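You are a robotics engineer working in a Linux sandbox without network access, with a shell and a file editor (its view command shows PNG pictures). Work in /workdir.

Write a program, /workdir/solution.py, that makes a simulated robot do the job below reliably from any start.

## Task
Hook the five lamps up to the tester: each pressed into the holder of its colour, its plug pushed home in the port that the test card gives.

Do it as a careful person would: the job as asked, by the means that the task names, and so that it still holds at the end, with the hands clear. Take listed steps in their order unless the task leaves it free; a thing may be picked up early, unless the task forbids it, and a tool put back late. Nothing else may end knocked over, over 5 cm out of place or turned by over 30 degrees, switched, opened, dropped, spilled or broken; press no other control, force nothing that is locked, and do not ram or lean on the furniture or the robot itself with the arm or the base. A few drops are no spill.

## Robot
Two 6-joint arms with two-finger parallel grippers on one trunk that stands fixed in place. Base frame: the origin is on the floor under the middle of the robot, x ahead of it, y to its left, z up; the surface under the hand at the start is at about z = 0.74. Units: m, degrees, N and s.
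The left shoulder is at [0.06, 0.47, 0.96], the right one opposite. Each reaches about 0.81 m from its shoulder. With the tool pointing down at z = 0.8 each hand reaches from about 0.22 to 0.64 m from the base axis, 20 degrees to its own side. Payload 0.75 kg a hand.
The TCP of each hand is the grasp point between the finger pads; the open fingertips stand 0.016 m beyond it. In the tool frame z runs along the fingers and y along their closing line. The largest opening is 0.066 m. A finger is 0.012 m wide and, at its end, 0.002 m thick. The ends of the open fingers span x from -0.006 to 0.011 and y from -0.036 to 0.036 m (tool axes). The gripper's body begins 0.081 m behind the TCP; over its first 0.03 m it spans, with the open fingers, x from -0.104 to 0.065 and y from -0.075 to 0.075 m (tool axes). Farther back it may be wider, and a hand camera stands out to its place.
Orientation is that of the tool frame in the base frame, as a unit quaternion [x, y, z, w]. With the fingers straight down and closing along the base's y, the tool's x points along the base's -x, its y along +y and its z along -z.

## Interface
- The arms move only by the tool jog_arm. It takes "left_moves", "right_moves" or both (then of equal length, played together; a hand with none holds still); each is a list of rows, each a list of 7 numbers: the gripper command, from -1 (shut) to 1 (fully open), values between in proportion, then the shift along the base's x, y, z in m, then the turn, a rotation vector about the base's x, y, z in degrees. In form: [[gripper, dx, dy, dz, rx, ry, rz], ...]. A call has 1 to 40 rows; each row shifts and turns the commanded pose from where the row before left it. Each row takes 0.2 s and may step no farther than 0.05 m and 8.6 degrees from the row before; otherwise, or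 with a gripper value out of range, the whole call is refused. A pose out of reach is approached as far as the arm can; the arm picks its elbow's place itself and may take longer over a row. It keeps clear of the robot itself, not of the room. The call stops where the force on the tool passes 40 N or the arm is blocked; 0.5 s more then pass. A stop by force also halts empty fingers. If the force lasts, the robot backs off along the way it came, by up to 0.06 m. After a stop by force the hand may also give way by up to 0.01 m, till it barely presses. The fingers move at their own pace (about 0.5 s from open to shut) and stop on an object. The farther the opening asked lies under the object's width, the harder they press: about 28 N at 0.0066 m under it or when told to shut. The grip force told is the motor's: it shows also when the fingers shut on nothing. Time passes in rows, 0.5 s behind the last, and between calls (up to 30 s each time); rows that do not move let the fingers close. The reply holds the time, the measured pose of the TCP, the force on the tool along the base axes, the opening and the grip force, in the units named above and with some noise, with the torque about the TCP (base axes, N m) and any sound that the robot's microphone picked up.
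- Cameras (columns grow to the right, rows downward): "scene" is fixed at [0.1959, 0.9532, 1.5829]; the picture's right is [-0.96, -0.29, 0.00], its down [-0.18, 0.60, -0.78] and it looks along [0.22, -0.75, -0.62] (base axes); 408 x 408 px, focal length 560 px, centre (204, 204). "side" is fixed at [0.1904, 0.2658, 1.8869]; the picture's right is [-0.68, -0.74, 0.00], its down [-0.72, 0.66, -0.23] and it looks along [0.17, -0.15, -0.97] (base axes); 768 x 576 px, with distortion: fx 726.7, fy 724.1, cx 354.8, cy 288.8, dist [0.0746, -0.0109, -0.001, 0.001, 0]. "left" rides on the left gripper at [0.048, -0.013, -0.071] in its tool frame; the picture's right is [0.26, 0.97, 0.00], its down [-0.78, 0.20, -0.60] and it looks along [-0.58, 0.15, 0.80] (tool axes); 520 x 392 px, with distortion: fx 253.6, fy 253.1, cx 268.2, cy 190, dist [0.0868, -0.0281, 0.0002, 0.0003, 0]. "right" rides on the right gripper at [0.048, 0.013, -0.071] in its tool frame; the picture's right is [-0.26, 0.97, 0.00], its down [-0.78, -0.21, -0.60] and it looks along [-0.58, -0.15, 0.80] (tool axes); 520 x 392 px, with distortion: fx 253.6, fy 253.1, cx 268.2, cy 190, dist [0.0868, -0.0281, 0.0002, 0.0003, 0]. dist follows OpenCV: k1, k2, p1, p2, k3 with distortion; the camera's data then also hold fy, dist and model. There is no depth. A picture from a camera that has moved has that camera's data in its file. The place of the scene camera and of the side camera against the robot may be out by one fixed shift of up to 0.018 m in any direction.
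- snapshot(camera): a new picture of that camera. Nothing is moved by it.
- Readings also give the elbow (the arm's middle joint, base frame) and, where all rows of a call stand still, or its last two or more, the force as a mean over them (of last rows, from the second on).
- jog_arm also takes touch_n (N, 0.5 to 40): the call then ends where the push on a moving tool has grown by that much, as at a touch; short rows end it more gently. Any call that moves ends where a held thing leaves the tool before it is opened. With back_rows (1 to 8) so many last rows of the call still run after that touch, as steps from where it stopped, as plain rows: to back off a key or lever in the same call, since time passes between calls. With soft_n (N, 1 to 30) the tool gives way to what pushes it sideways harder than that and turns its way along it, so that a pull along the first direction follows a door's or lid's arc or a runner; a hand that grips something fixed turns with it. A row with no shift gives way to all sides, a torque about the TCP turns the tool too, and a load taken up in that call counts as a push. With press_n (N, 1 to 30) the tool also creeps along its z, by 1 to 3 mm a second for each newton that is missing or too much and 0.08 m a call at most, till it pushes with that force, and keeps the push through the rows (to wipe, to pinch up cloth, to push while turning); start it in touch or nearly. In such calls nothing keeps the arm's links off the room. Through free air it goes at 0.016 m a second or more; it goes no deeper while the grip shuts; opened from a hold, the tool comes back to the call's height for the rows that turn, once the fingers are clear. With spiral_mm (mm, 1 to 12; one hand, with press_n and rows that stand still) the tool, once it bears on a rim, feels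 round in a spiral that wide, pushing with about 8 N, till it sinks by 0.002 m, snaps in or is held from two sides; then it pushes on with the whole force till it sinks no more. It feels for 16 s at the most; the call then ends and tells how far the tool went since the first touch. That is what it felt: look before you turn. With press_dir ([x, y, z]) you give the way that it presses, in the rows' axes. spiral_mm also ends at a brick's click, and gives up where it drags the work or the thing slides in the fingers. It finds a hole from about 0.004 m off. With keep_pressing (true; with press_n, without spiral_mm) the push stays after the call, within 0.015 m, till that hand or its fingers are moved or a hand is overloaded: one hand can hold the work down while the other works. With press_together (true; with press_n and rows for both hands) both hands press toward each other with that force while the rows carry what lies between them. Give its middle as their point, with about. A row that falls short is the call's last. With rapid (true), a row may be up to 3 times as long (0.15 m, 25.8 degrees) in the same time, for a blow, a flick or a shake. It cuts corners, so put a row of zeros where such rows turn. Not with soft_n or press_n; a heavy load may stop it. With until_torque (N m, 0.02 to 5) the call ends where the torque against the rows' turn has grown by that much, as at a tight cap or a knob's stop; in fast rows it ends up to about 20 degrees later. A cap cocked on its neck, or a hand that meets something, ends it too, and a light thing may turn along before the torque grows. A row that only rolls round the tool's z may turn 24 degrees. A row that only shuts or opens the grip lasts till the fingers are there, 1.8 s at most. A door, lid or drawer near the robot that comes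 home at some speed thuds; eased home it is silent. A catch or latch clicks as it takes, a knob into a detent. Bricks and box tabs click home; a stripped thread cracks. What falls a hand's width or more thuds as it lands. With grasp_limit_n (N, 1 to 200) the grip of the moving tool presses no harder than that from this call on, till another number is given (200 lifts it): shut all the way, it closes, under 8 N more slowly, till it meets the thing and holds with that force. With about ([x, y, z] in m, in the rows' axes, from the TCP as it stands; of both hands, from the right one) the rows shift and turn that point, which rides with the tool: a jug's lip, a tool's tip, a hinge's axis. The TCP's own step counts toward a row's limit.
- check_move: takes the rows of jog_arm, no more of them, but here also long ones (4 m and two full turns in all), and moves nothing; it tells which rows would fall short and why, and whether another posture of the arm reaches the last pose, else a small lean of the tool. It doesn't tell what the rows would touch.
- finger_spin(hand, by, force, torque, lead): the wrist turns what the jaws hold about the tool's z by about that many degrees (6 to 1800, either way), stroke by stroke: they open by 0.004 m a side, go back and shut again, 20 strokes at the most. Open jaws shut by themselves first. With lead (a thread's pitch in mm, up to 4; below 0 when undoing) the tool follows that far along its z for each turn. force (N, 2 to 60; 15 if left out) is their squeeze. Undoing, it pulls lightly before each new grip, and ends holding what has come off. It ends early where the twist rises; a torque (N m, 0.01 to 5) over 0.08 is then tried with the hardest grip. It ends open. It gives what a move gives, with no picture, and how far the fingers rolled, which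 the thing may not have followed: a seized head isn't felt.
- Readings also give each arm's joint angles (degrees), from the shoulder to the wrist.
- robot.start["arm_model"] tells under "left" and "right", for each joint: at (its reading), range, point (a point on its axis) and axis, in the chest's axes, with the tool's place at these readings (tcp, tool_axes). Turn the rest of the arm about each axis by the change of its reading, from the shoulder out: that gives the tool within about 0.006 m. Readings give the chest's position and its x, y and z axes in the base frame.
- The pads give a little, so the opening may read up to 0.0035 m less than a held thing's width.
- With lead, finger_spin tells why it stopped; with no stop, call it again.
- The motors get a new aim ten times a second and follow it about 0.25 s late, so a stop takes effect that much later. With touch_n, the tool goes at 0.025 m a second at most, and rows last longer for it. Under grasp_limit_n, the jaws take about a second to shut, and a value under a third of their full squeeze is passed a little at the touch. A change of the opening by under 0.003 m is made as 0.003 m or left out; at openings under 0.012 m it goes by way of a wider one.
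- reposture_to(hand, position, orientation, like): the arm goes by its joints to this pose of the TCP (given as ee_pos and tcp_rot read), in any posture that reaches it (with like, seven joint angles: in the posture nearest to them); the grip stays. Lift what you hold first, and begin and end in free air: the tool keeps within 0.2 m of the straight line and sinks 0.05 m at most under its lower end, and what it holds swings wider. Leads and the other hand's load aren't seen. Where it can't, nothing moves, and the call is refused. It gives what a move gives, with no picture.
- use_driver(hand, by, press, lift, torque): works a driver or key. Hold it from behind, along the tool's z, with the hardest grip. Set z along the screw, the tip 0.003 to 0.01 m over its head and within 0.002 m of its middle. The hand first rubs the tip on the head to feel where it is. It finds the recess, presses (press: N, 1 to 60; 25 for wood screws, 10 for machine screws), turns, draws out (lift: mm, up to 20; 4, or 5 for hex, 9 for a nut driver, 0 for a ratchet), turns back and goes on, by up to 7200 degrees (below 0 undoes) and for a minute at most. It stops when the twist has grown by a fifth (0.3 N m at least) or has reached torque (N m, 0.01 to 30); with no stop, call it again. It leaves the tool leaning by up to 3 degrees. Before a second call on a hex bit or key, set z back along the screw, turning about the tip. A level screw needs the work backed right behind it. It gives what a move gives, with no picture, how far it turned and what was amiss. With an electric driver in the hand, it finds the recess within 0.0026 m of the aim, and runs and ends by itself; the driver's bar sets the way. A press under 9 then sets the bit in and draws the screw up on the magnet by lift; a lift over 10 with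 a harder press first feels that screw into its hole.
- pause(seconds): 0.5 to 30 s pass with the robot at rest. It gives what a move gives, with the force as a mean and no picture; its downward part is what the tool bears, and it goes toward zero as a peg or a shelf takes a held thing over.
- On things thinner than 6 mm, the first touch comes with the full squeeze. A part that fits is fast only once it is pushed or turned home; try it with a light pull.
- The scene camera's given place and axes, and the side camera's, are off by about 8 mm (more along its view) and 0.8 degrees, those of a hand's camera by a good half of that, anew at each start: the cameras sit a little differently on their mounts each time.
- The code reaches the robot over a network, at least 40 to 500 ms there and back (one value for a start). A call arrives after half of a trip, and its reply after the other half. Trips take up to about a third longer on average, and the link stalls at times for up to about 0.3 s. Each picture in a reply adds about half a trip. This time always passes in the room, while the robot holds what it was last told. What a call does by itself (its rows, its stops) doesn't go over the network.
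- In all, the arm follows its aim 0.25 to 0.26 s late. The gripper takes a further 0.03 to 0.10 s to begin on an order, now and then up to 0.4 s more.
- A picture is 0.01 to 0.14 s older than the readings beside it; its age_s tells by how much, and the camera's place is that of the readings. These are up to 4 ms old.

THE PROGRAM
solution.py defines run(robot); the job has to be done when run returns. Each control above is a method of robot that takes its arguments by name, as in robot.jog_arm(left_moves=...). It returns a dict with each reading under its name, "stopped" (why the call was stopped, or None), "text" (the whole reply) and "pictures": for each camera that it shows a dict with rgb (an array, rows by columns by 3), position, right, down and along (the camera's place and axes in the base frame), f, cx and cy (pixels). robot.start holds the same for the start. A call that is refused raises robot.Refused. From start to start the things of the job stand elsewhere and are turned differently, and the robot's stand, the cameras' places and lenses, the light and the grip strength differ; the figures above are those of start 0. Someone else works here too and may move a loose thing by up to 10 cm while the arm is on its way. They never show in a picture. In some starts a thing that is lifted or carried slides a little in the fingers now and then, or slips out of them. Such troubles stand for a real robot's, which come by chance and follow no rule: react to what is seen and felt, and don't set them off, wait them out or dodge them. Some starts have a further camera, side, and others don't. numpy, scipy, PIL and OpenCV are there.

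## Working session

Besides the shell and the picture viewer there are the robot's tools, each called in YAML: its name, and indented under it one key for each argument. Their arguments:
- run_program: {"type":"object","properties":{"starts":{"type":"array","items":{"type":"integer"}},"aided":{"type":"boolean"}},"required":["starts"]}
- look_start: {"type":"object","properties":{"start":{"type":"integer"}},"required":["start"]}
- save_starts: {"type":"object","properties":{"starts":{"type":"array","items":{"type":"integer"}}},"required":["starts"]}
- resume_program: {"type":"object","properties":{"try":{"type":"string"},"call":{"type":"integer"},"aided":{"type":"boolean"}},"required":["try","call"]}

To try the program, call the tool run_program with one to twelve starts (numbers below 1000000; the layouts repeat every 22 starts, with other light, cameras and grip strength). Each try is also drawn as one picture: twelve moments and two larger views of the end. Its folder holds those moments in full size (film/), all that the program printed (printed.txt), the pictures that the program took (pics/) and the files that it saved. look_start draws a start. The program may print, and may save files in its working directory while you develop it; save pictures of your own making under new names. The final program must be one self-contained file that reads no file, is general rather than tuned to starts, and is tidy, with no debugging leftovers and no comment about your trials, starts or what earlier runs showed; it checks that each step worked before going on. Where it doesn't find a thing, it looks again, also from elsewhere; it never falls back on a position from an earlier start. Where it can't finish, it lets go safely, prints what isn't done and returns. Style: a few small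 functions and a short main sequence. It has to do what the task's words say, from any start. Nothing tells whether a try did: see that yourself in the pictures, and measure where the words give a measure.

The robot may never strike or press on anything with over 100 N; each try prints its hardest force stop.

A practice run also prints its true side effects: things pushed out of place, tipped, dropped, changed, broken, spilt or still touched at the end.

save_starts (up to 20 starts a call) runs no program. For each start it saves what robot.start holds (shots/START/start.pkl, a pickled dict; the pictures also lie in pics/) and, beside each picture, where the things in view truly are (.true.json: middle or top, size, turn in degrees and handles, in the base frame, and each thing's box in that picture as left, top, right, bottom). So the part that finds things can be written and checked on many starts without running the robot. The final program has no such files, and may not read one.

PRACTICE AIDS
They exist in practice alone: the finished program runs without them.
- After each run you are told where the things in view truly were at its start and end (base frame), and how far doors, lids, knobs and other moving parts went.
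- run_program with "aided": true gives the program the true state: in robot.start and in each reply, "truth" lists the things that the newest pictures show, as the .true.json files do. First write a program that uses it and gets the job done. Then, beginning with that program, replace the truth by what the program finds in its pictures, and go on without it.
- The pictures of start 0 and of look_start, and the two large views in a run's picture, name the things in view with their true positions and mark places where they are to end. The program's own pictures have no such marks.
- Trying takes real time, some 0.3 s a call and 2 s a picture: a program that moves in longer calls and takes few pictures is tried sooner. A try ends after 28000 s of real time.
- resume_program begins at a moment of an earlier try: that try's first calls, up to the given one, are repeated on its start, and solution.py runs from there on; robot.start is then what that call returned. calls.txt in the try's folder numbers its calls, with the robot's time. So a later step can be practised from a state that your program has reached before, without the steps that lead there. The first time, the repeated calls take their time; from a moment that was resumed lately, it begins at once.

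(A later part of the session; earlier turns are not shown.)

```bash
cd /workdir/w; cat p3_arm.py; cat dev.py; cat drop2.py fishtest.py; cat dl.sh
```

```text
# ---------------------------------------------------------------- the arms

class Setback(Exception):
    """A step that did not go as planned."""


def split(step, stride=0.03):
    n = int(max(norm(step[:3]) / stride, np.degrees(norm(step[3:])) / 8.4)) + 1
    return [step / n] * n


class Arm:
    JOINTS = [0, 1, 3, 4, 5, 6]
    LOW, HIGH = np.array([[-170, -95, 20, -150, 12, -165], [170, 62, 168, 150, 120, 165]])
    PLAY = np.radians([0.9, 2.2, 1.1])                  # how far friction lets a big joint's aim go to and fro without moving it
    GIVE = np.radians([0.5, 0.32, 0.38, 3, 0.65, 3])    # how far each joint gives for one N m

    def __init__(self, robot, side):
        self.robot, self.side = robot, side
        model, chest = robot.start['arm_model'][side], np.array(robot.start['chest position'])
        self.zero = np.radians(model['at'])[self.JOINTS]
        self.points, self.axes = np.array(model['point'])[self.JOINTS] + chest, unit(np.array(model['axis'])[self.JOINTS])
        self.tool = pose(model['tcp'] + chest, Rotation.from_matrix(np.transpose(model['tool_axes'])).as_matrix())
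        self.shoulder = self.points[1]
        self.grip, self.held, self.push, self.other = 1.0, None, 0 * X, None
        self.snapped, self.snaps = False, 0
        self.note(robot.start)
        self.mount = inv(self.pose) @ camera_of(robot.start['pictures'][side])
        self.true_mount = None
        self.rest = pose([0.3, 1.1 * self.shoulder[1], 1.0]) @ leaning(0, 0)

    def note(self, reply):
        def get(name):
            return np.array(reply[f'{self.side}_{name}'])
        self.pose = pose(get('ee_pos'), Rotation.from_quat(get('tcp_rot')).as_matrix())
        self.joints, self.opening = np.radians(get('joint angles'))[self.JOINTS], float(get('opening'))
        self.force, self.elbow, self.time = get('ft_force'), get('elbow'), reply['time']

    def listen(self, reply):
        """Notes whether the last click was a snap, and counts the things that have snapped in less those that have popped out again."""
        for click, arm in itertools.product(re.findall('snap|pop', str(reply.get('heard'))), (self, self.other)):
            arm.snapped = click == 'snap'
            arm.snaps += 1 if arm.snapped else -1
        return reply

    def forward(self, q):
        """The tool's pose at these joint angles, and how it moves with each of them."""
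        M, axes, points = np.eye(4), [], []
        for axis, point, R in zip(self.axes, self.points, Rotation.from_rotvec(self.axes * (q - self.zero)[:, None]).as_matrix()):
            axes.append(M[:3, :3] @ axis)
            points.append(place(M, point))
            M = M @ pose(point - R @ point, R)
        M = M @ self.tool
        return M, np.r_[np.cross(axes, M[:3, 3] - np.array(points)).T, np.transpose(axes)]

    def jacobian(self):
        return self.forward(self.joints)[1]

    def solve(self, tools):
        """The joint angles for each of some tool poses, with the elbow up and the wrist bent down."""
        elbow, wrist = self.points[2], self.points[4]
        a, b = norm(elbow - self.shoulder), norm(wrist - elbow)

        def angles(d):
            r = np.clip(norm(d, axis=1), abs(a - b) + 0.001, a + b - 1e-9)
            return np.c_[np.arctan2(d[:, 1], d[:, 0]) * np.sign(self.axes[0, 2]),
                         -np.arcsin(unit(d)[:, 2]) - np.arccos((a * a + r * r - b * b) / (2 * a * r)), -np.arccos((a * a + b * b - r * r) / (2 * a * b))]
        turns = angles((tools @ inv(self.tool) @ np.r_[wrist, 1])[:, :3] - self.shoulder) - angles(wrist[None] - self.shoulder)
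        R = Rotation.from_rotvec(turns[:, :1] * self.axes[0]) * Rotation.from_rotvec(turns[:, 1:] @ self.axes[1:3])
        straight, J = self.forward(np.r_[self.zero[:3], 0, 0, 0])
        F = np.c_[J[3:, 3:5], np.cross(J[3:, 3], J[3:, 4])]
        return np.c_[self.zero[:3] + turns, Rotation.from_matrix(F.T @ R.inv().as_matrix() @ tools[:, :3, :3] @ straight[:3, :3].T @ F).as_euler('XYX')]

    def strain(self, tools):
        """A cost for each tool pose that grows towards the joints' limits and the singular postures; 1 at the edge of what works."""
        q = np.degrees(self.solve(tools))
        beyond = np.minimum(np.maximum(self.LOW - q, q - self.HIGH), 40)
        return (np.exp(beyond / 10) + (np.maximum(beyond, 0) / 4) ** 2).sum(1)

    def stiffness(self, way):
        """How much the force reading grows as the aim shifts this way while the joints stick (N/m)."""
        J = self.jacobian()
        return norm(np.linalg.solve(J.T, np.linalg.solve(J, np.r_[way, 0, 0, 0]) / self.GIVE)[:3])

    def jog(self, steps):
        """Moves the aim by these steps: shifts, or shifts and turns."""
        rows = [[self.grip, *map(float, np.r_[step[:3], np.degrees(step[3:]), np.zeros(6 - len(step))])] for step in steps]
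        for first in range(0, len(rows), 40):
            try:
                reply = self.listen(self.robot.jog_arm(**{self.side + '_moves': rows[first:first + 40]}))
            except self.robot.Refused as refusal:
                raise Setback(f'a move of the {self.side} arm was refused') from refusal
            self.note(reply)
            self.other.note(reply)
            if reply['stopped']:
                self.push = self.other.push = 0 * X
                raise Setback(f'the {self.side} arm was stopped')

    def go(self, target, within=0.01):
        for _ in range(3):
            step = gap(self.pose, target)
            if norm(step[:3]) > within or np.degrees(norm(step[3:])) > 4:
                self.jog(split(step))

    def run_up(self, way, straight):
        """Shifts that take up the play of each big joint in the sense in which it turns along the way, and then go straight along it."""
        turns = inv(self.jacobian())[:3, :3]
        rate = turns @ way
        sweep = np.linalg.solve(turns, np.sign(rate) * np.maximum(self.PLAY - straight * abs(rate), 0.004 * abs(rate)))
        return [share * sweep for share in (0.5, 0.3, 0.2)] + split(straight * way, 0.005)

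    def step(self, step, run_up):
        """Makes a step by way of a run-up. After the same run-up the joints' friction leaves the tool the same way off its aim."""
        self.jog(split(step - np.r_[sum(run_up), np.zeros(len(step) - 3)]) + [0 * X] + run_up)

    def land(self, target, run_up, within):
        """Goes to a pose with some precision, or to just above what is in the way. Small turns are left out, because the arm makes them in jumps."""
        for _ in range(4):
            step = gap(self.pose, target)
            turned = np.degrees(norm(step[3:])) > 1.5
            if turned or norm(step[:3]) > within:
                self.step(step if turned else step[:3], run_up)
            if self.force[2] > 10:
                self.step((self.force[2] - 5) / self.stiffness(Z) * Z, run_up)
                break
        return apart(self.pose, target)

    def swing_to(self, target):
        """The largest turn of a joint between its present angle and that for the target (degrees)."""
        return np.degrees(abs(self.solve(target[None])[0] - self.joints)).max()

    def unwind(self):
        """Bends a wrist that has flipped over back through its straight position, above the things."""
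        self.jog(split(max(CLEAR - self.pose[2, 3], 0) * Z))
        path = [self.forward(np.r_[self.joints[:4], bend, self.joints[5]])[0] for bend in np.arange(self.joints[4], 0.6, 0.14)]
        self.jog(list(map(gap, path, path[1:])))

    def travel(self, target, within=0.015):
        """Goes to a pose above the things, turning as even joint motion would, which keeps the wrist from flipping."""
        if self.joints[4] < 0:
            self.unwind()
        up, over = (pose(max(CLEAR - M[2, 3], 0) * Z) @ M for M in (self.pose, target))
        start, end = self.solve(np.array([up, over]))
        way, swing = over[:3, 3] - up[:3, 3], np.degrees(abs(end - start))
        shares = np.linspace(0, 1, int(max(norm(way) / 0.03, swing.sum() / 14, swing.max() / 8)) + 2)[1:-1]
        path = [self.pose, up, *(pose(up[:3, 3] + t * way, self.forward(start + t * (end - start))[0][:3, :3]) for t in shares), over, target]
        self.jog([row for step in map(gap, path, path[1:]) if step.any() for row in split(step)])
        self.go(target, within)

    def bear(self, push, shift=0 * X, then=()):
        """Pushes straight with this force, by aiming as far beyond the tool as the joints give under it."""
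        tool, J = self.forward(self.joints)
        old, new = (gap(tool, self.forward(self.joints + self.GIVE * (force @ J[:3]))[0]) for force in (self.push, push))
        self.push = push
        self.jog([*split(new - old + np.r_[shift, 0, 0, 0], 0.006), *then])

    def boxes(self):
        """The room that the hand and the forearm take up, as boxes."""
        wrist = place(self.pose, -0.2 * Z)
        forearm = pointing((wrist + self.elbow) / 2, unit(wrist - self.elbow)), [norm(wrist - self.elbow) / 2, 0.045, 0.045]
        return [(self.pose @ pose([0, 0, -0.03]), [0.02, 0.035, 0.045]), (self.pose @ pose([-0.02, 0, -0.11]), [0.09, 0.078, 0.035]),
                (self.pose @ back(0.18), [0.045, 0.045, 0.07]), forearm]

    def set_opening(self, opening):
        grip = float(np.clip(opening / 0.033 - 1, -1, 1))
        if grip != self.grip:
            self.grip = grip
            self.jog([np.zeros(6)])

    def look(self):
        picture = self.listen(self.robot.snapshot(camera=self.side))['pictures'][self.side]
        self.pose = camera_of(picture) @ inv(self.mount)
        if self.true_mount is None:
            self.calibrate(View(picture, camera_of(picture)))
        view = View(picture, self.pose @ (self.mount if self.true_mount is None else self.true_mount))
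        for side, hull in itertools.product((-1, 1), FINGER_HULLS):
            view.hide(place(self.pose, (hull + [0, self.opening / 2, 0]) * [1, side, 1]))
        view.expose()
        return view

    def calibrate(self, view):
        """Finds where the camera truly sits on the gripper, from where the fingers show."""
        pivot = pose(self.mount[:3, 3])
        fingers, _ = fit(view, finger_model(self.opening, pivot[:3, 3]), self.pose @ pivot, [5, 5, 5, 0.25, 0.25, 0.25], 0.7)
        if fingers is not None:
            self.true_mount = pivot @ inv(fingers) @ view.camera
"""dev harness: logs steps, saves looks with overlays and resumable states"""
import sys, os, pickle, time, traceback, builtins
sys.path.insert(0,'/workdir/w')
import core
from core import *
np.set_printoptions(precision=3,suppress=True,linewidth=200)
class Abort(BaseException): pass
MAXSET,MAXCALLS=12,850
class S: sets=0; calls=0; t=0.0; depth=0; n=0; truth={}; view=None; LOG=None; last=None
def say(*a):
    if S.LOG is None: S.LOG=open('log.txt','w')
    print(f'{S.calls:4d} {S.t:5.0f} '+' '*S.depth+' '.join(map(str,a)),file=S.LOG,flush=True)
def mm(g): return '['+' '.join(f'{v:.1f}' for v in np.r_[g[:3]*1000,np.degrees(g[3:])])+']'
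def ps(M): return 'None' if M is None else f'({M[0,3]*1000:.0f},{M[1,3]*1000:.0f},{M[2,3]*1000:.0f} h{heading(M[:3,0]):.0f} e{np.degrees(np.arcsin(np.clip(M[2,0],-1,1))):.0f})'
def draw(view,model,M,im,z=1,bad=False):
    E,uv,n,seen=outline(view,model,M); off,st=nearest_edges(view,uv,n,E[:,9:],2)
    for p,s,o,t in zip(uv,seen,off,st):
        if s: cv2.circle(im,tuple(np.clip((p+.5)*z-.5,-99,9999).round().astype(int).tolist()),1,(255,0,255) if bad else (0,255,0) if abs(o)<1.2 and t>5 else (0,0,255),-1)
class Spy:
    def __init__(s,r): s.r=r; s.start=r.start; s.Refused=r.Refused
    def __getattr__(s,k):
        f=getattr(s.r,k)
        def g(**kw):
            if S.sets>MAXSET or S.calls>MAXCALLS: raise Abort
            try: r=f(**kw)
            except s.Refused as e: say('   > REFUSED',k,str(e)[:400]); raise
            S.calls+=1; S.t=r.get('time',S.t); S.last=r
            if k=='snapshot': S.truth={t['name']:t for t in r.get('truth',[])}; S.pic=r['pictures'][kw['camera']]
            extra=[l for l in r['text'].split('\n') if not l.startswith(('left_','right_','chest','time','left j','right j','stops so far'))] if k!='snapshot' else []
            if extra: say('   >',' | '.join(extra)[:260])
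            return r
        return g
def wrap(cls,name,pre=None,post=None):
    f=getattr(cls,name)
    def g(self,*a,**k):
        if pre: say(name,pre(self,*a,**k))
        S.depth+=1
        try: r=f(self,*a,**k)
        except Setback as e:
            if not hasattr(e,'told'): say('!! SETBACK',e,*([S.last['left_opening'],S.last['right_opening']] if 'gripped' in str(e) else [])); e.told=1; S.sets+=1
            raise
        finally: S.depth-=1
        if post:
            t=post(self,r,*a,**k)
            if t: say(name,'->',t)
        return r
    setattr(cls,name,g)
def flush():
    if S.view is not None: cv2.imwrite(f'looks/{S.n:03d}.jpg',S.view.im,[1,92])
def install():
    os.makedirs('looks',exist_ok=True); core.print=lambda *a:say('PRINT',*a)
    look=Arm.look
    def look2(self):
        flush(); S.n+=1; S.view=None; v=look(self); S.view=v
        v.im=cv2.resize((255*(np.clip(S.pic['rgb']/255.*v.rgb.mean()/S.pic['rgb'].mean(),0,1))**.8).astype(np.uint8)[...,::-1],None,fx=2,fy=2,interpolation=cv2.INTER_CUBIC)
        pickle.dump(dict(pic=S.pic,camera=v.camera,tool=self.pose,opening=self.opening,truth=S.truth,side=self.side),open(f'looks/{S.n:03d}.pkl','wb'))
        say(f'#{S.n} look',self.side,(self.pose[:3,3]*1000).round(),np.degrees(self.joints).round()); return v
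    Arm.look=look2
    fit0=core.fit
    def fit2(view,model,guess,sigma,least=0.5):
        M,share=fit0(view,model,guess,sigma,least)
        nm=getattr(getattr(model,'__self__',None),'name',model.__qualname__.split('_')[0])
        say('  fit',nm,f'{share:.2f}',ps(guess) if M is None else ps(M)+' d'+mm(gap(np.eye(4),inv(guess)@M)),'FAIL' if M is None else '')
        if hasattr(view,'im'): draw(view,model,guess if M is None else M,view.im,2,M is None)
        S.fits=getattr(S,'fits',[]); S.fits.append((S.n,nm,guess,sigma,M,share))
        return M,share
    core.fit=fit2
    mv=lambda m:f'{m.arm.side} cost {m.cost:.2f} angle {m.angle} skew {getattr(m,"skew",0)} rolls {np.degrees(np.arctan2(m.pick_roll[2,1],m.pick_roll[1,1])):.0f},{np.degrees(np.arctan2(m.put_roll[2,1],m.put_roll[1,1])):.0f} goal {ps(m.goal)}'
    def state(job,thing,*x):
        if thing.done: return '(done) '+thing.name
        robots=[a.robot for a in job.arms]
        for a in job.arms: a.robot=None
        pickle.dump(job,open(f'state_{S.calls}.pkl','wb'))
        for a,r in zip(job.arms,robots): a.robot=r
        S.name=thing.name; return '=========== '+thing.name
    def tr(thing):
        t=S.truth.get(thing.colour+(' plate lamp' if isinstance(thing,Lamp) else ' lamp plug')); T=S.truth.get('lamp tester')
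        if not t: return ''
        s=f" true {t['centre']} tilt {t.get('tilt')}"
        if T: s+=f" rel {(place(inv(pose(T['centre'])@turn('Z',(T['yaw']+180)%180-90)),t['centre'])*1000).round()}"
        return s
    wrap(Job,'mount',state)
    wrap(Job,'find_tester',lambda j,*a:'',lambda j,r,*a:ps(j.tester)+str(j.colours))
    wrap(Job,'read_card',lambda j:'',lambda j,r:str({k:int(v) for k,v in r.items()}))
    wrap(Job,'survey',lambda j:'',lambda j,r:' '.join(t.name[0]+t.name[-4]+ps(t.pose) for t in j.things))
    wrap(Job,'order',None,lambda j,r,*a:str(r))
    wrap(Job,'find',lambda j,t:t.name,lambda j,r,t:(ps(t.pose) if r else 'NOT FOUND')+tr(t))
    wrap(Job,'plan',None,lambda j,r,*a:mv(r))
    wrap(Job,'approach',None,lambda j,r,*a:mv(r))
    def pk(j,r,t,m): S.held=m.arm.held; return f'opening {m.arm.opening} off {mm(gap(t.grip(m.angle,not upright(t.pose)),inv(m.arm.held)))}'
    wrap(Job,'pick',None,pk)
    wrap(Job,'see_held',None,lambda j,r,v,t,a:mm(gap(np.eye(4),inv(S.held)@a.held)))
    wrap(Job,'see_seated',None,lambda j,r,v,t:f'{t.name} {r and mm(gap(np.eye(4),inv(j.tester@t.seat)@t.pose))} {tr(t)}')
    wrap(Job,'check',lambda j:'',lambda j,r:str([t.name for t in j.things if not t.done]))
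    wrap(Job,'fish_out',lambda j,*a:'',lambda j,r,l,p:ps(l.pose)+ps(p.pose)); wrap(Job,'recover',lambda j,*a:''); wrap(Job,'set_down',lambda j,*a:'',lambda j,r,t,*a:ps(t.pose))
    land0,step0=Arm.land,Arm.step
    def land(a,M,ru,w):
        tr=[f'({gap(a.pose,M)[2]*1000:.1f} {a.force[2]:.0f}N)']
        def step(b,*x):
            try: step0(b,*x)
            finally: tr.append(f'({gap(a.pose,M)[2]*1000:.1f} {a.force[2]:.0f}N)')
        Arm.step=step
        try: return land0(a,M,ru,w)
        finally: Arm.step=step0; say(f'land -> off {mm(gap(a.pose,M))} z{M[2,3]*1000:.0f} w{w*1000:.1f} k{a.stiffness(Z)/1000:.1f}',*tr)
    Arm.land=land; wrap(Arm,'unwind',lambda a:np.degrees(a.joints).round(),lambda a,r:str(np.degrees(a.joints).round()))
    k0,h0,b0=Job.poke,Job.press_home,Arm.bear
    f=lambda t:'({:.1f} {:.1f} {:.1f})'.format(*t)
    def poke(job,t,m):
        a=m.arm; K=job.tester@m.goal; t0=tip(t,a,K)*1000; q=np.degrees(a.joints).round(); slip=gap(np.eye(4),inv(S.held)@a.held)
        r=k0(job,t,m); t1=tip(t,a,K)*1000
        S.pokes=getattr(S,'pokes',[]); S.pokes.append((S.calls,S.n,t.name,a.side,t0,t1,r,q))
        say('poke','in' if r else 'MISS',f(t0),f(t1),f'q{q[1]:.0f},{q[2]:.0f} slip {slip[0]*1000:.0f},{np.degrees(slip[4]):.0f}'); return r
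    def press(job,t,a):
        K=job.tester@t.home; tr=[tip(t,a,K)*1000]; top=[0]; F=[]
        def bear(b,*x):
            try: b0(b,*x)
            finally:
                if b is a: tr.append(tip(t,a,K)*1000); F.append(norm(a.force)); top[0]=max(top[0],norm(x[0]))
                else: say('brace',x[0][2],'F',b.force,'at',(place(inv(job.tester),b.pose[:3,3])*1000).round(),np.degrees(b.joints).round())
        Arm.bear=bear
        try: h0(job,t,a)
        finally: Arm.bear=b0
        say('push','SNAP' if a.snapped else 'FAIL',f'{top[0]:.1f}N',' '.join(f'{t[0]:.1f}' for t in tr[:-1]),f(tr[-2]) if len(tr)>1 else '','F',np.round(F[:-1]).astype(int))
    Job.poke,Job.press_home=poke,press
    l0=Job.lay_out
    def lay(j,t,a,*x):
        c=S.calls; l0(j,t,a,*x)
        say('laid' if S.calls>c else 'left',ps(j.plugs[t.colour].pose))
    Job.lay_out=lay
    r0=Job.reconsider
    def rec(j,t,m):
        g,r=m.goal,m.put_roll; r0(j,t,m)
        if g is not m.goal or abs(r-m.put_roll).max()>.01 or m.slant: say('reconsider',mv(m),'slant',m.slant)
    Job.reconsider=rec
    wrap(Job,'line_up'); wrap(Job,'insert'); wrap(Job,'advance')
    wrap(Job,'hold_down',lambda j,a,y:f'{a.side} y {y*1000:.0f}')
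def main(robot,body=None):
    install(); t=time.process_time()
    try: (body or core.run)(Spy(robot))
    except Abort: say('ABORT')
    except Exception: say(traceback.format_exc()); print(traceback.format_exc()[-600:])
    flush(); pickle.dump(getattr(S,'fits',[]),open('fits.pkl','wb')); pickle.dump(getattr(S,'pokes',[]),open('pokes.pkl','wb')); say('cpu',round(time.process_time()-t))
def resume(robot,path):
    job=pickle.load(open('/workdir/runs/'+path,'rb')); r=robot.pause(seconds=0.5)
    for a,b in zip(job.arms,job.arms[::-1]): a.robot=robot; a.note(r); a.other=b
    for t in job.things: t.failures=getattr(t,'failures',[]); t.proud=0; t.elusive=getattr(t,'elusive',False); t.suspect=False
    job.booked=[]
    for a in job.arms: a.snaps=sum(t.done for t in job.things)
    return job
import sys; sys.path.insert(0,'/workdir/w')
import dev, os, core
from core import *
def body(robot):
    rng=np.random.default_rng(int(os.getcwd().split('start')[-1])); C=list(PAINT)
    todo={rng.choice(C)+' lamp'}|{c+' plug' for c in rng.choice(C,2,replace=False)}
    t0=Arm.travel
    def travel(a,target,*x):
        name=getattr(dev.S,'name','')
        if name in todo and a.held is not None:
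            todo.remove(name); s=rng.uniform(0.1,1); M=target.copy(); M[:3,3]=a.pose[:3,3]+s*(target-a.pose)[:3,3]; M[2,3]=max(M[2,3],CLEAR)
            t0(a,M); a.set_opening(0.06); a.jog([0*X]*3); a.set_opening(0); dev.say('DROPPED',name); raise Setback('dropped')
        return t0(a,target,*x)
    Arm.travel=travel
    core.run(robot)
def run(robot): dev.MAXSET=26; dev.MAXCALLS=1000; dev.main(robot,body)
import sys; sys.path.insert(0,'/workdir/w')
import dev, os, glob
from core import *
CASES={301:('059',1,'orange',[0.5,0.15]),302:('059',0,'white',[0.46,0.3]),320:('059',0,'white',[0.52,0]),306:('059',1,'green',None),11414:('054',369,'white',[0.46,0.33])}
def body(robot):
    s=int(os.getcwd().split('start')[-1]); run,k,c,at=CASES[s]
    n=k if k>9 else sorted(int(f.split('_')[-1][:-4]) for f in glob.glob(f'/workdir/runs/{run}_start{s}/state_*'))[k]
    job=dev.resume(robot,f'{run}_start{s}/state_{n}.pkl')
    t=job.lamps[c]; t.handled=True
    if at: t.pose=pose([*at,TABLE])
    else: t.seat=t.home; t.pose=job.tester@t.home
    if s in (320,11414): job.fish_out(t,job.plugs[c])
    job.hook_up(t,job.plugs[c]); dev.say('RESULT',t.done,job.plugs[c].done)
    job.use(None)
def run(robot): dev.MAXCALLS=260; dev.main(robot,body)
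for d in runs/$1; do echo "## $d"; grep -E "RESULT|DROPPED|SETBACK|find ->|approach ->|ABORT|Error|push |fish_out|laid" $d/log.txt | sed 's/^ *\([0-9]*\) *[0-9]* */\1 /; s/ goal.*//; s/ rel .*//; s/\(push [A-Z]*\).*/\1/; s/approach -> //; s/DROPPED at.*/DROP/; s/!! SETBACK/!/; s/ cost//; s/ angle / a/; s/ skew / s/; s/ rolls / r/; s/find -> //; s/0\.\([0-9][0-9][0-9]\)/\1/g' | grep -v "! dropped" | cut -c1-80 | tr '\n' '|'; echo; done
```

```bash
cd /workdir; ls runs | grep 062; bash w/dl.sh '062_start337'; bash w/dl.sh '062_start335'; bash w/dl.sh '062_start331'
```

```text
062_start331
062_start333
062_start334
062_start335
062_start337
062_start338
062_start339
062_start341
062_start342
062_start347
062_start349
062_start350
## runs/062_start337
23 right 2.21 a140 s0 r0,-30|34 DROPPED red lamp|38 (541,-217,748 h121 e6) true [568, -213, 751] tilt 90|40 right 6.07 a150 s-26 r80,-20|51 laid (277,-53,746 h-152 e0)|65 ! the right arm was stopped|65 ! the red lamp slipped out of the fingers|70 (498,70,799 h-94 e-86) true [498, 083, 809] tilt 1|72 left 0.63 a115 s0 r10,10|94 push SNAP|99 (331,-120,744 h-164 e4) true [0.35, -099, 0.75] tilt 72|101 right 0.83 a180 s0 r-180,-180|111 DROPPED red plug|115 (240,-8,736 h177 e2) true [255, 0.0, 746] tilt 90|118 left 0.97 a25 s13 r0,0|152 push SNAP|156 left 0.53 a115 s0 r-20,0|167 laid (292,286,746 h140 e0)|181 push SNAP|185 (303,252,744 h97 e-1) true [303, 257, 746] tilt 90|187 left 0.96 a25 s-13 r0,0|196 DROPPED orange plug|196 ! the orange plug slipped out of the fingers|200 (403,190,747 h35 e1) true [395, 199, 747] tilt 94|202 left 1.37 a35 s0 r0,0|233 push SNAP|238 left 1.07 a125 s0 r-20,0|249 laid (349,314,746 h116 e0)|320 ! the white lamp did not go into its socket|333 (336,-119,749 h-10 e-3) true [332, -108, 751] tilt 90|335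 right 0.62 a180 s0 r-90,-180|353 right 2.61 a150 s13 r-90,-20|363 laid (306,-151,746 h-140 e0)|385 left 1.55 a115 s0 r0,10|400 push FAIL|406 laid (351,317,746 h118 e0)|426 push FAIL|431 left 2.11 a135 s0 r-10,0|448 push FAIL|454 laid (349,310,746 h116 e0)|476 push FAIL|482 right 2.14 a130 s0 r-30,-30|499 push FAIL|508 laid (317,-162,746 h-135 e0)|529 push FAIL|535 left 2.03 a125 s0 r0,0|552 push FAIL|561 laid (351,310,746 h116 e0)|581 push FAIL|587 right 2.18 a140 s0 r-20,-20|601 push SNAP|606 (494,21,803 h-82 e-86) true [498, 035, 0.81] tilt 1|608 left 2.33 a115 s0 r0,10|620 push SNAP|624 left 2.08 a135 s0 r0,0|635 push SNAP|639 (414,285,741 h62 e2) true [399, 287, 746] tilt 90|641 left 1.60 a30 s0 r0,-20|671 push FAIL|677 right 1.11 a30 s0 r10,0|703 push FAIL|708 right 1.83 a20 s0 r10,0|731 push FAIL|736 right 2.56 a30 s0 r10,0|762 push FAIL|767 right 3.14 a40 s0 r10,0|793 push FAIL|798 left 2.68 a30 s0 r0,-20|825 push FAIL|830 right 3.11 a30 s0 r10,0|858 push FAIL|863 right 2.80 a20 s0 r10,0|885 push FAIL|890 right 0.96 a125 s0 r20,-10|902 laid (308,-193,746 h-140 e0)|922 push FAIL|928 right 1.88 a135 s0 r20,0|939 push SNAP|943 (313,-203,740 h145 e7) true [331, -199, 746] tilt 90|945 right 1.49 a25 s0 r0,20|984 push SNAP|989 left 3.20 a130 s0 r50,60|1000 laid (269,-9,746 h172 e0)|1001 ABORT|
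## runs/062_start335
30 left 0.57 a115 s0 r10,0|40 DROPPED orange lamp|40 ! the orange lamp slipped out of the fingers|52 (487,146,743 h52 e-14) true [465, 131, 754] tilt 68|54 left 1.65 a180 s26 r80,-180|56 ! the orange lamp does not show from near by|59 (485,146,745 h51 e-15) true [465, 131, 754] tilt 68|61 ! the orange lamp is not where it was|63 (485,145,743 h50 e-15) true [465, 131, 754] tilt 68|67 ! the orange lamp is not where it was|67 fish_out |70 (313,-26,743 h-101 e1) true [306, -023, 746] tilt 90|73 left 0.68 a25 s0 r0,0|91 fish_out -> (305,67,748 h-90 e-0)(360,140,748 h42 e3)|93 (310,108,749 h-34 e2) true [289, 112, 751] tilt 90|95 ! the orange lamp is not where it was|103 (309,110,753 h-33 e5) true [289, 112, 751] tilt 90|105 ! the orange lamp is not where it was|108 (313,107,746 h-34 e4) true [289, 112, 751] tilt 90|110 ! the orange lamp is not where it was|113 (313,108,746 h-33 e4) true [289, 112, 751] tilt 90|115 ! the orange lamp is not where it was|119 right 1.04 a115 s0 r0,-20|131 laid (270,-80,746 h-148 e0)|146 push SNAP|150 (278,-89,745 h180 e-5) true [285, -097, 751] tilt 66|152 right 2.23 a35 s0 r0,20|165 DROPPED red plug|165 ! the red plug slipped out of the fingers|169 (286,-14,744 h67 e-1) true [278, -037, 748] tilt 90|175 right 2.95 a25 s26 r0,20|210 push SNAP|217 left 0.92 a130 s0 r-10,0|228 laid (370,244,746 h101 e0)|252 push FAIL|258 right 0.66 a120 s0 r-20,-20|266 push SNAP|271 (369,250,744 h134 e-4) true [365, 237, 749] tilt 80|273 left 3.06 a30 s-26 r10,-10|306 push SNAP|311 left 1.75 a135 s0 r0,30|322 laid (354,192,746 h100 e0)|338 push SNAP|342 (323,176,739 h134 e2) true [317, 0.16, 751] tilt 66|344 left 1.82 a25 s-26 r10,-10|375 push SNAP|380 right 0.76 a115 s0 r30,30|392 laid (282,-224,746 h-132 e0)|408 push SNAP|412 (284,-238,741 h-180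 e5) true [286, -244, 746] tilt 90|414 right 1.33 a25 s-13 r0,10|448 push SNAP|459 (318,105,748 h-37 e2) true [295, 111, 751] tilt 90|461 left 8.50 a150 s-26 r70,10|473 laid (383,263,746 h108 e0)|525 right 2.75 a125 s0 r-20,-60|534 push SNAP|543 (436,224,746 h119 e0) true [425, 0.21, 746] tilt 90|545 ! the orange plug is not where it was|547 (431,225,737 h122 e4) true [425, 0.21, 746] tilt 90|549 ! the orange plug is not where it was|552 (431,225,738 h122 e3) true [425, 0.21, 746] tilt 90|554 ! the orange plug is not where it was|556 (431,226,738 h121 e3) true [425, 0.21, 746] tilt 90|558 ! the orange plug is not where it was|560 (431,226,737 h122 e2) true [425, 0.21, 746] tilt 90|562 ! the orange plug is not where it was|564 (431,226,738 h122 e2) true [425, 0.21, 746] tilt 90|566 ! the orange plug is not where it was|568 (431,225,737 h122 e4) true [425, 0.21, 746] tilt 90|570 ! the orange plug is not where it was|573 (432,226,737 h121 e1) true [425, 0.21, 746] tilt 90|575 ! the orange plug is not where it was|583 (433,224,737 h123 e4) true [425, 0.21, 746] tilt 90|585 ! the orange plug is not where it was|589 (430,226,738 h122 e2) true [425, 0.21, 746] tilt 90|591 ! the orange plug is not where it was|593 (432,225,737 h121 e2) true [425, 0.21, 746] tilt 90|595 ! the orange plug is not where it was|597 (431,226,738 h121 e2) true [425, 0.21, 746] tilt 90|599 ! the orange plug is not where it was|601 (431,225,739 h121 e2) true [425, 0.21, 746] tilt 90|603 ! the orange plug is not where it was|605 (431,225,738 h122 e3) true [425, 0.21, 746] tilt 90|607 ! the orange plug is not where it was|609 (431,226,737 h122 e3) true [425, 0.21, 746] tilt 90|611 ! the orange plug is not where it was|613 (432,226,738 h121 e2) true [425, 0.21, 746] tilt 90|615 ! the orange plug is not where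 it was|615 ABORT|
## runs/062_start331
31 right 0.93 a120 s0 r20,-10|55 push SNAP|59 (318,-133,735 h129 e8) true [332, -136, 746] tilt 90|61 right 0.85 a30 s0 r0,10|70 DROPPED red plug|70 ! the red plug slipped out of the fingers|74 (341,-32,736 h57 e3) true [339, -042, 748] tilt 90|76 right 1.62 a20 s0 r0,10|110 push SNAP|115 left 1.11 a120 s0 r20,20|140 right 1.28 a130 s0 r-10,10|151 laid (301,-126,746 h165 e0)|172 push SNAP|176 (283,-128,740 h180 e8) true [303, -0.12, 746] tilt 90|178 right 0.67 a25 s-13 r0,0|209 push SNAP|214 left 0.93 a120 s0 r10,20|224 DROPPED orange lamp|228 (548,90,751 h47 e7) true [521, 085, 0.75] tilt 90|230 ! the orange lamp is not where it was|232 (543,92,751 h47 e7) true [521, 085, 0.75] tilt 90|232 ! no hand can get at the orange lamp|234 (544,92,752 h46 e7) true [521, 085, 0.75] tilt 90|234 ! no hand can get at the orange lamp|234 fish_out |237 (311,-13,738 h-130 e7) true [324, 004, 746] tilt 90|239 right 0.76 a195 s0 r-180,-180|244 ! the fingers did not get round the orange plug|245 fish_out -> None(327,-5,728 h-125 e-23)|321 NOT FOUND true [521, 085, 0.75] tilt 90|323 right 0.56 a115 s0 r20,10|334 laid (355,-342,746 h-122 e0)|351 push SNAP|355 (345,-348,738 h-153 e8) true [363, -343, 746] tilt 90|357 right 1.88 a25 s26 r-10,0|366 DROPPED blue plug|366 ! the blue plug slipped out of the fingers|370 (456,-70,796 h29 e-4) true [451, -072, 801] tilt 90|372 right 1.58 a35 s0 r0,0|407 push SNAP|412 left 3.15 a135 s0 r0,50|425 laid (318,108,746 h133 e0)|447 push FAIL|453 right 1.30 a125 s0 r-40,0|463 push SNAP|468 (398,152,744 h147 e-3) true [377, 149, 749] tilt 76|470 left 0.57 a180 s0 r-180,-180|487 right 1.29 a30 s0 r0,-10|518 push SNAP|591 (539,90,756 h45 e6) true [521, 085, 0.75] tilt 90|593 left 12.49 a195 s26 r80,-180|596 ! the orange lamp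 does not show from near by|599 (546,92,752 h46 e7) true [521, 085, 0.75] tilt 90|601 ! the orange lamp is not where it was|603 (544,91,752 h47 e8) true [521, 085, 0.75] tilt 90|603 ! no hand can get at the orange lamp|605 (544,92,752 h47 e7) true [521, 085, 0.75] tilt 90|605 ! no hand can get at the orange lamp|605 fish_out |608 (312,-12,735 h-126 e4) true [324, 005, 746] tilt 90|610 right 0.83 a195 s0 r-180,-180|614 ! the right arm was stopped|615 fish_out -> None(332,-1,726 h-125 e-9)|680 (538,90,756 h45 e6) true [521, 085, 0.75] tilt 90|682 ! the orange lamp is not where it was|684 (544,91,752 h46 e7) true [521, 085, 0.75] tilt 90|684 ! no hand can get at the orange lamp|686 (544,92,751 h47 e8) true [521, 085, 0.75] tilt 90|686 ! no hand can get at the orange lamp|688 (544,92,752 h46 e7) true [521, 085, 0.75] tilt 90|688 ! no hand can get at the orange lamp|696 (544,91,752 h47 e7) true [521, 085, 0.75] tilt 90|696 ! no hand can get at the orange lamp|698 (544,92,753 h46 e7) true [521, 085, 0.75] tilt 90|698 ! no hand can get at the orange lamp|700 (544,92,752 h46 e7) true [521, 085, 0.75] tilt 90|700 ! no hand can get at the orange lamp|702 (544,91,752 h46 e7) true [521, 085, 0.75] tilt 90|702 ! no hand can get at the orange lamp|702 fish_out |705 (313,-12,734 h-125 e3) true [324, 005, 746] tilt 90|707 right 0.86 a195 s0 r-180,-180|711 ! the right arm was stopped|712 fish_out -> None(334,1,723 h-124 e-18)|777 (539,90,756 h45 e6) true [521, 085, 0.75] tilt 90|779 left 12.63 a195 s26 r80,-180|782 ! the orange lamp does not show from near by|785 (546,92,752 h46 e7) true [521, 085, 0.75] tilt 90|788 left 11.55 a180 s13 r-110,-180|792 ! the left arm was stopped|796 (547,91,752 h46 e7) true [522, 085, 0.75] tilt 90|796 ! no hand can get at the orange lamp|798 (544,92,752 h46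 e7) true [522, 085, 0.75] tilt 90|798 ! no hand can get at the orange lamp|798 ABORT|
```

```bash
cd /workdir; grep -nE "^ *(9[1-9]|10[0-5]|54[1-9]) " runs/062_start335/log.txt | cut -c1-170 | head -90
```

```text
287:  91   252 fish_out -> (305,67,748 h-90 e-0)(360,140,748 h42 e3)
288:  91   252 mount =========== orange lamp
289:  91   252  find orange lamp
290:  93   255   #30 look left [239.  61. 934.] [70. 18. 91. -9. 68. 74.]
291:  93   255     fit tester 0.96 (432,-23,802 h-8 e2) d[5.0 1.1 7.6 -0.7 -0.2 0.1] 
292:  93   255     fit orange lamp 0.51 (343,127,751 h-150 e7) d[-10.2 -0.2 1.0 -0.2 -7.2 -5.9] 
293:  93   255     fit orange lamp 0.62 (346,130,758 h-151 e27) d[-2.5 -0.6 -2.4 -0.0 0.3 -1.0] 
294:  93   255     fit orange lamp 0.54 (352,133,732 h-152 e-14) d[-6.5 0.1 -5.0 0.0 -5.6 -0.8] 
295:  93   255     fit orange lamp 0.45 (336,128,762 h0 e-90) FAIL
296:  93   255     fit orange lamp 0.29 (408,94,806 h156 e0) FAIL
297:  93   255     fit orange lamp 0.89 (310,108,749 h-34 e2) d[1.4 -6.1 -1.6 -0.3 -2.1 -21.7] 
298:  93   255     fit orange lamp 0.29 (457,32,806 h-72 e0) FAIL
299:  93   255  find -> (310,108,749 h-34 e2) true [0.289, 0.112, 0.751] tilt 90
300:  93   255  plan -> left cost 4.23 angle 150 skew -26 rolls 80,10 goal (0,96,2 h0 e-90)
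301:  95   266   #31 look left [278. 168. 845.] [ 48.   6. 136.  56.  15. 118.]
302:  95   266     fit tester 0.00 (432,-23,802 h-8 e2) FAIL
303:  95   266     fit tester 0.03 (392,-7,753 h-11 e-10) FAIL
304:  95   266     fit orange lamp 0.40 (314,130,750 h-168 e0) FAIL
305:  95   266     fit orange lamp 0.88 (291,101,748 h-34 e1) d[4.0 -3.9 -2.8 -0.1 -1.3 -9.7] 
306:  95   266     fit orange lamp 0.88 (291,101,747 h-34 e1) d[4.1 1.6 -4.2 -0.0 0.8 -0.1] 
307:  95   266   !! SETBACK the orange lamp is not where it was
308:  95   266  PRINT the orange lamp is not where it was; trying again
309:  95   266  recover 
310:  95   266  find orange lamp
311:  97   275   #32 look left [238. 112. 925.] [ 68.  11. 103. -10.  64.  73.]
312:  97   275     fit tester 0.95 (429,-22,804 h-8 e6) d[-2.4 0.6 2.4 -0.2 -3.3 -0.4] 
313:  97   275     fit orange lamp 0.44 (334,128,750 h-156 e0) FAIL
314:  97   275     fit orange lamp 0.37 (336,134,762 h0 e-90) FAIL
315:  97   275     fit orange lamp 0.82 (313,107,746 h-34 e4) d[2.8 0.1 -4.7 -0.3 -4.0 -10.0] 
316:  97   275     fit orange lamp 0.32 (402,62,806 h-168 e0) FAIL
317:  97   275     fit orange lamp 0.40 (463,57,806 h-60 e0) FAIL
318:  97   275     fit orange lamp 0.26 (465,85,806 h60 e0) FAIL
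319:  99   278   #33 look left [301. 148. 927.] [ 57.  10. 104.  -9.  62.  61.]
320:  99   278     fit tester 0.94 (430,-19,795 h-8 e2) d[-0.2 2.6 -9.1 0.6 3.5 0.4] 
321:  99   278     fit orange lamp 0.48 (336,141,763 h114 e-87) d[-0.8 1.5 -2.4 -0.0 1.1 2.4] 
322:  99   278     fit orange lamp 0.38 (326,128,750 h-156 e0) FAIL
323: 101   280   #34 look left [213. 150. 943.] [ 65.   3. 109.  -0.  67.  65.]
324: 101   280     fit tester 0.93 (432,-20,797 h-8 e2) d[2.3 -0.2 1.9 0.2 -0.3 0.3] 
325: 101   280     fit orange lamp 0.45 (328,128,750 h-156 e0) FAIL
326: 101   280     fit orange lamp 0.45 (336,142,762 h0 e-90) FAIL
327: 101   280     fit orange lamp 0.83 (310,108,747 h-35 e0) d[4.4 -2.2 -3.5 0.0 -0.1 -10.8] 
328: 101   280     fit orange lamp 0.39 (459,61,806 h-60 e0) FAIL
329: 101   280     fit orange lamp 0.44 (463,83,806 h36 e0) FAIL
330: 103   283   #35 look left [295.   4. 927.] [67. 33. 67. -9. 76. 68.]
331: 103   283     fit tester 0.97 (434,-19,802 h-7 e3) d[1.5 1.0 4.2 -0.2 -0.1 0.6] 
332: 103   283     fit orange lamp 0.45 (337,127,750 h-144 e0) FAIL
333: 103   283     fit orange lamp 0.82 (309,110,753 h-33 e5) d[1.2 -1.9 2.3 -0.3 -5.3 -9.4] 
334: 103   283     fit orange lamp 0.47 (344,124,762 h0 e-90) FAIL
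335: 103   283     fit orange lamp 0.26 (408,98,806 h156 e0) FAIL
336: 103   283     fit orange lamp 0.22 (468,130,750 h156 e0) FAIL
337: 103   283     fit orange lamp 0.40 (535,65,750 h-60 e0) FAIL
338: 103   283     fit orange lamp 0.36 (465,41,806 h-60 e0) FAIL
339: 103   283  find -> (309,110,753 h-33 e5) true [0.289, 0.112, 0.751] tilt 90 rel [-151.  115.  -17.]
340: 103   283  plan -> left cost 5.48 angle 150 skew -26 rolls 70,10 goal (0,96,2 h0 e-90)
341: 105   294   #36 look left [289. 178. 839.] [ 38.   9. 136.  76.  26.  95.]
342: 105   294     fit tester 0.00 (434,-19,802 h-7 e3) FAIL
343: 105   294     fit tester 0.00 (387,-14,763 h-12 e-11) FAIL
344: 105   294     fit orange lamp 0.34 (312,132,750 h-168 e0) FAIL
345: 105   294   !! SETBACK the orange lamp is not where it was
346: 105   294  PRINT the orange lamp is not where it was; trying again
347: 105   294  recover 
1002: 541  1291   #119 look left [301. 296. 931.] [ 40. -11. 128.  -8.  55.  44.]
1003: 541  1291     fit tester 0.77 (428,-19,784 h-8 e0) d[-0.6 -1.8 -4.0 0.2 1.5 0.2] 
1004: 541  1291     fit orange plug 0.12 (409,106,801 h132 e0) FAIL
1005: 543  1293   #120 look left [299. 155. 928.] [ 57.   8. 106. -10.  61.  61.]
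1006: 543  1293     fit tester 0.89 (431,-19,795 h-8 e2) d[3.2 0.9 11.2 -0.7 -2.0 -0.4] 
1007: 543  1293     fit orange plug 0.92 (436,224,746 h119 e0) d[-2.0 -1.9 -0.1 -1.4 -0.3 -1.2] 
1008: 543  1293  find -> (436,224,746 h119 e0) true [0.425, 0.21, 0.746] tilt 90
1009: 543  1293  plan -> left cost 1.57 angle 20 skew -26 rolls 0,-10 goal (-56,0,-29 h0 e0)
1010: 545  1298   #121 look left [445. 172. 851.] [ 44.  44.  64. -15.  87. 139.]
1011: 545  1298     fit tester 0.00 (431,-19,795 h-8 e2) FAIL
1012: 545  1298     fit tester 0.00 (422,15,767 h-13 e-1) FAIL
1013: 545  1298     fit orange plug 0.79 (424,224,748 h122 e-3) d[7.6 -0.4 2.4 -7.1 3.4 1.8] 
1014: 545  1298     fit orange plug 0.79 (425,223,750 h121 e-4) d[6.2 -0.2 4.0 -8.6 4.2 1.6] 
1015: 545  1298     fit orange plug 0.80 (425,223,750 h121 e-5) d[6.0 2.8 3.0 35.2 3.4 -3.6] 
1016: 545  1298     fit orange plug 0.63 (429,217,746 h117 e-26) d[-2.8 -0.9 6.1 -5.4 -4.3 -2.7] 
1017: 545  1298     fit orange plug 0.64 (427,221,748 h119 e-13) d[0.4 6.3 7.9 30.5 -9.2 14.0] 
1018: 545  1298     fit orange plug 0.80 (424,224,749 h121 e-4) d[7.5 0.1 2.5 -7.3 3.8 2.9] 
1019: 545  1298     fit orange plug 0.81 (425,222,750 h121 e-5) d[6.0 0.3 4.2 -9.0 4.8 2.9] 
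1020: 545  1298     fit orange plug 0.79 (425,223,750 h121 e-4) d[6.0 3.0 2.7 35.0 4.5 -3.2] 
1021: 545  1298     fit orange plug 0.62 (429,216,747 h117 e-26) d[-4.0 -0.8 6.3 -8.6 -3.4 -2.3] 
1022: 545  1298     fit orange plug 0.77 (425,221,752 h121 e-6) d[-0.9 10.1 9.4 32.6 -9.6 22.5] 
1023: 545  1298   !! SETBACK the orange plug is not where it was
1024: 545  1298  PRINT the orange plug is not where it was; trying again
1025: 545  1298  recover 
1026: 545  1298  find orange plug
1027: 547  1307   #122 look left [366. 225. 924.] [ 42.   8. 107.  -7.  59.  46.]
1028: 547  1307     fit tester 0.79 (425,-16,788 h-9 e1) d[-7.3 1.8 -6.8 0.4 0.9 -0.6] 
1029: 547  1307     fit orange plug 0.73 (431,225,737 h122 e4) d[-3.2 -4.3 -9.3 -7.6 -3.8 1.4] 
1030: 547  1307     fit orange plug 0.18 (408,97,801 h156 e0) FAIL
```

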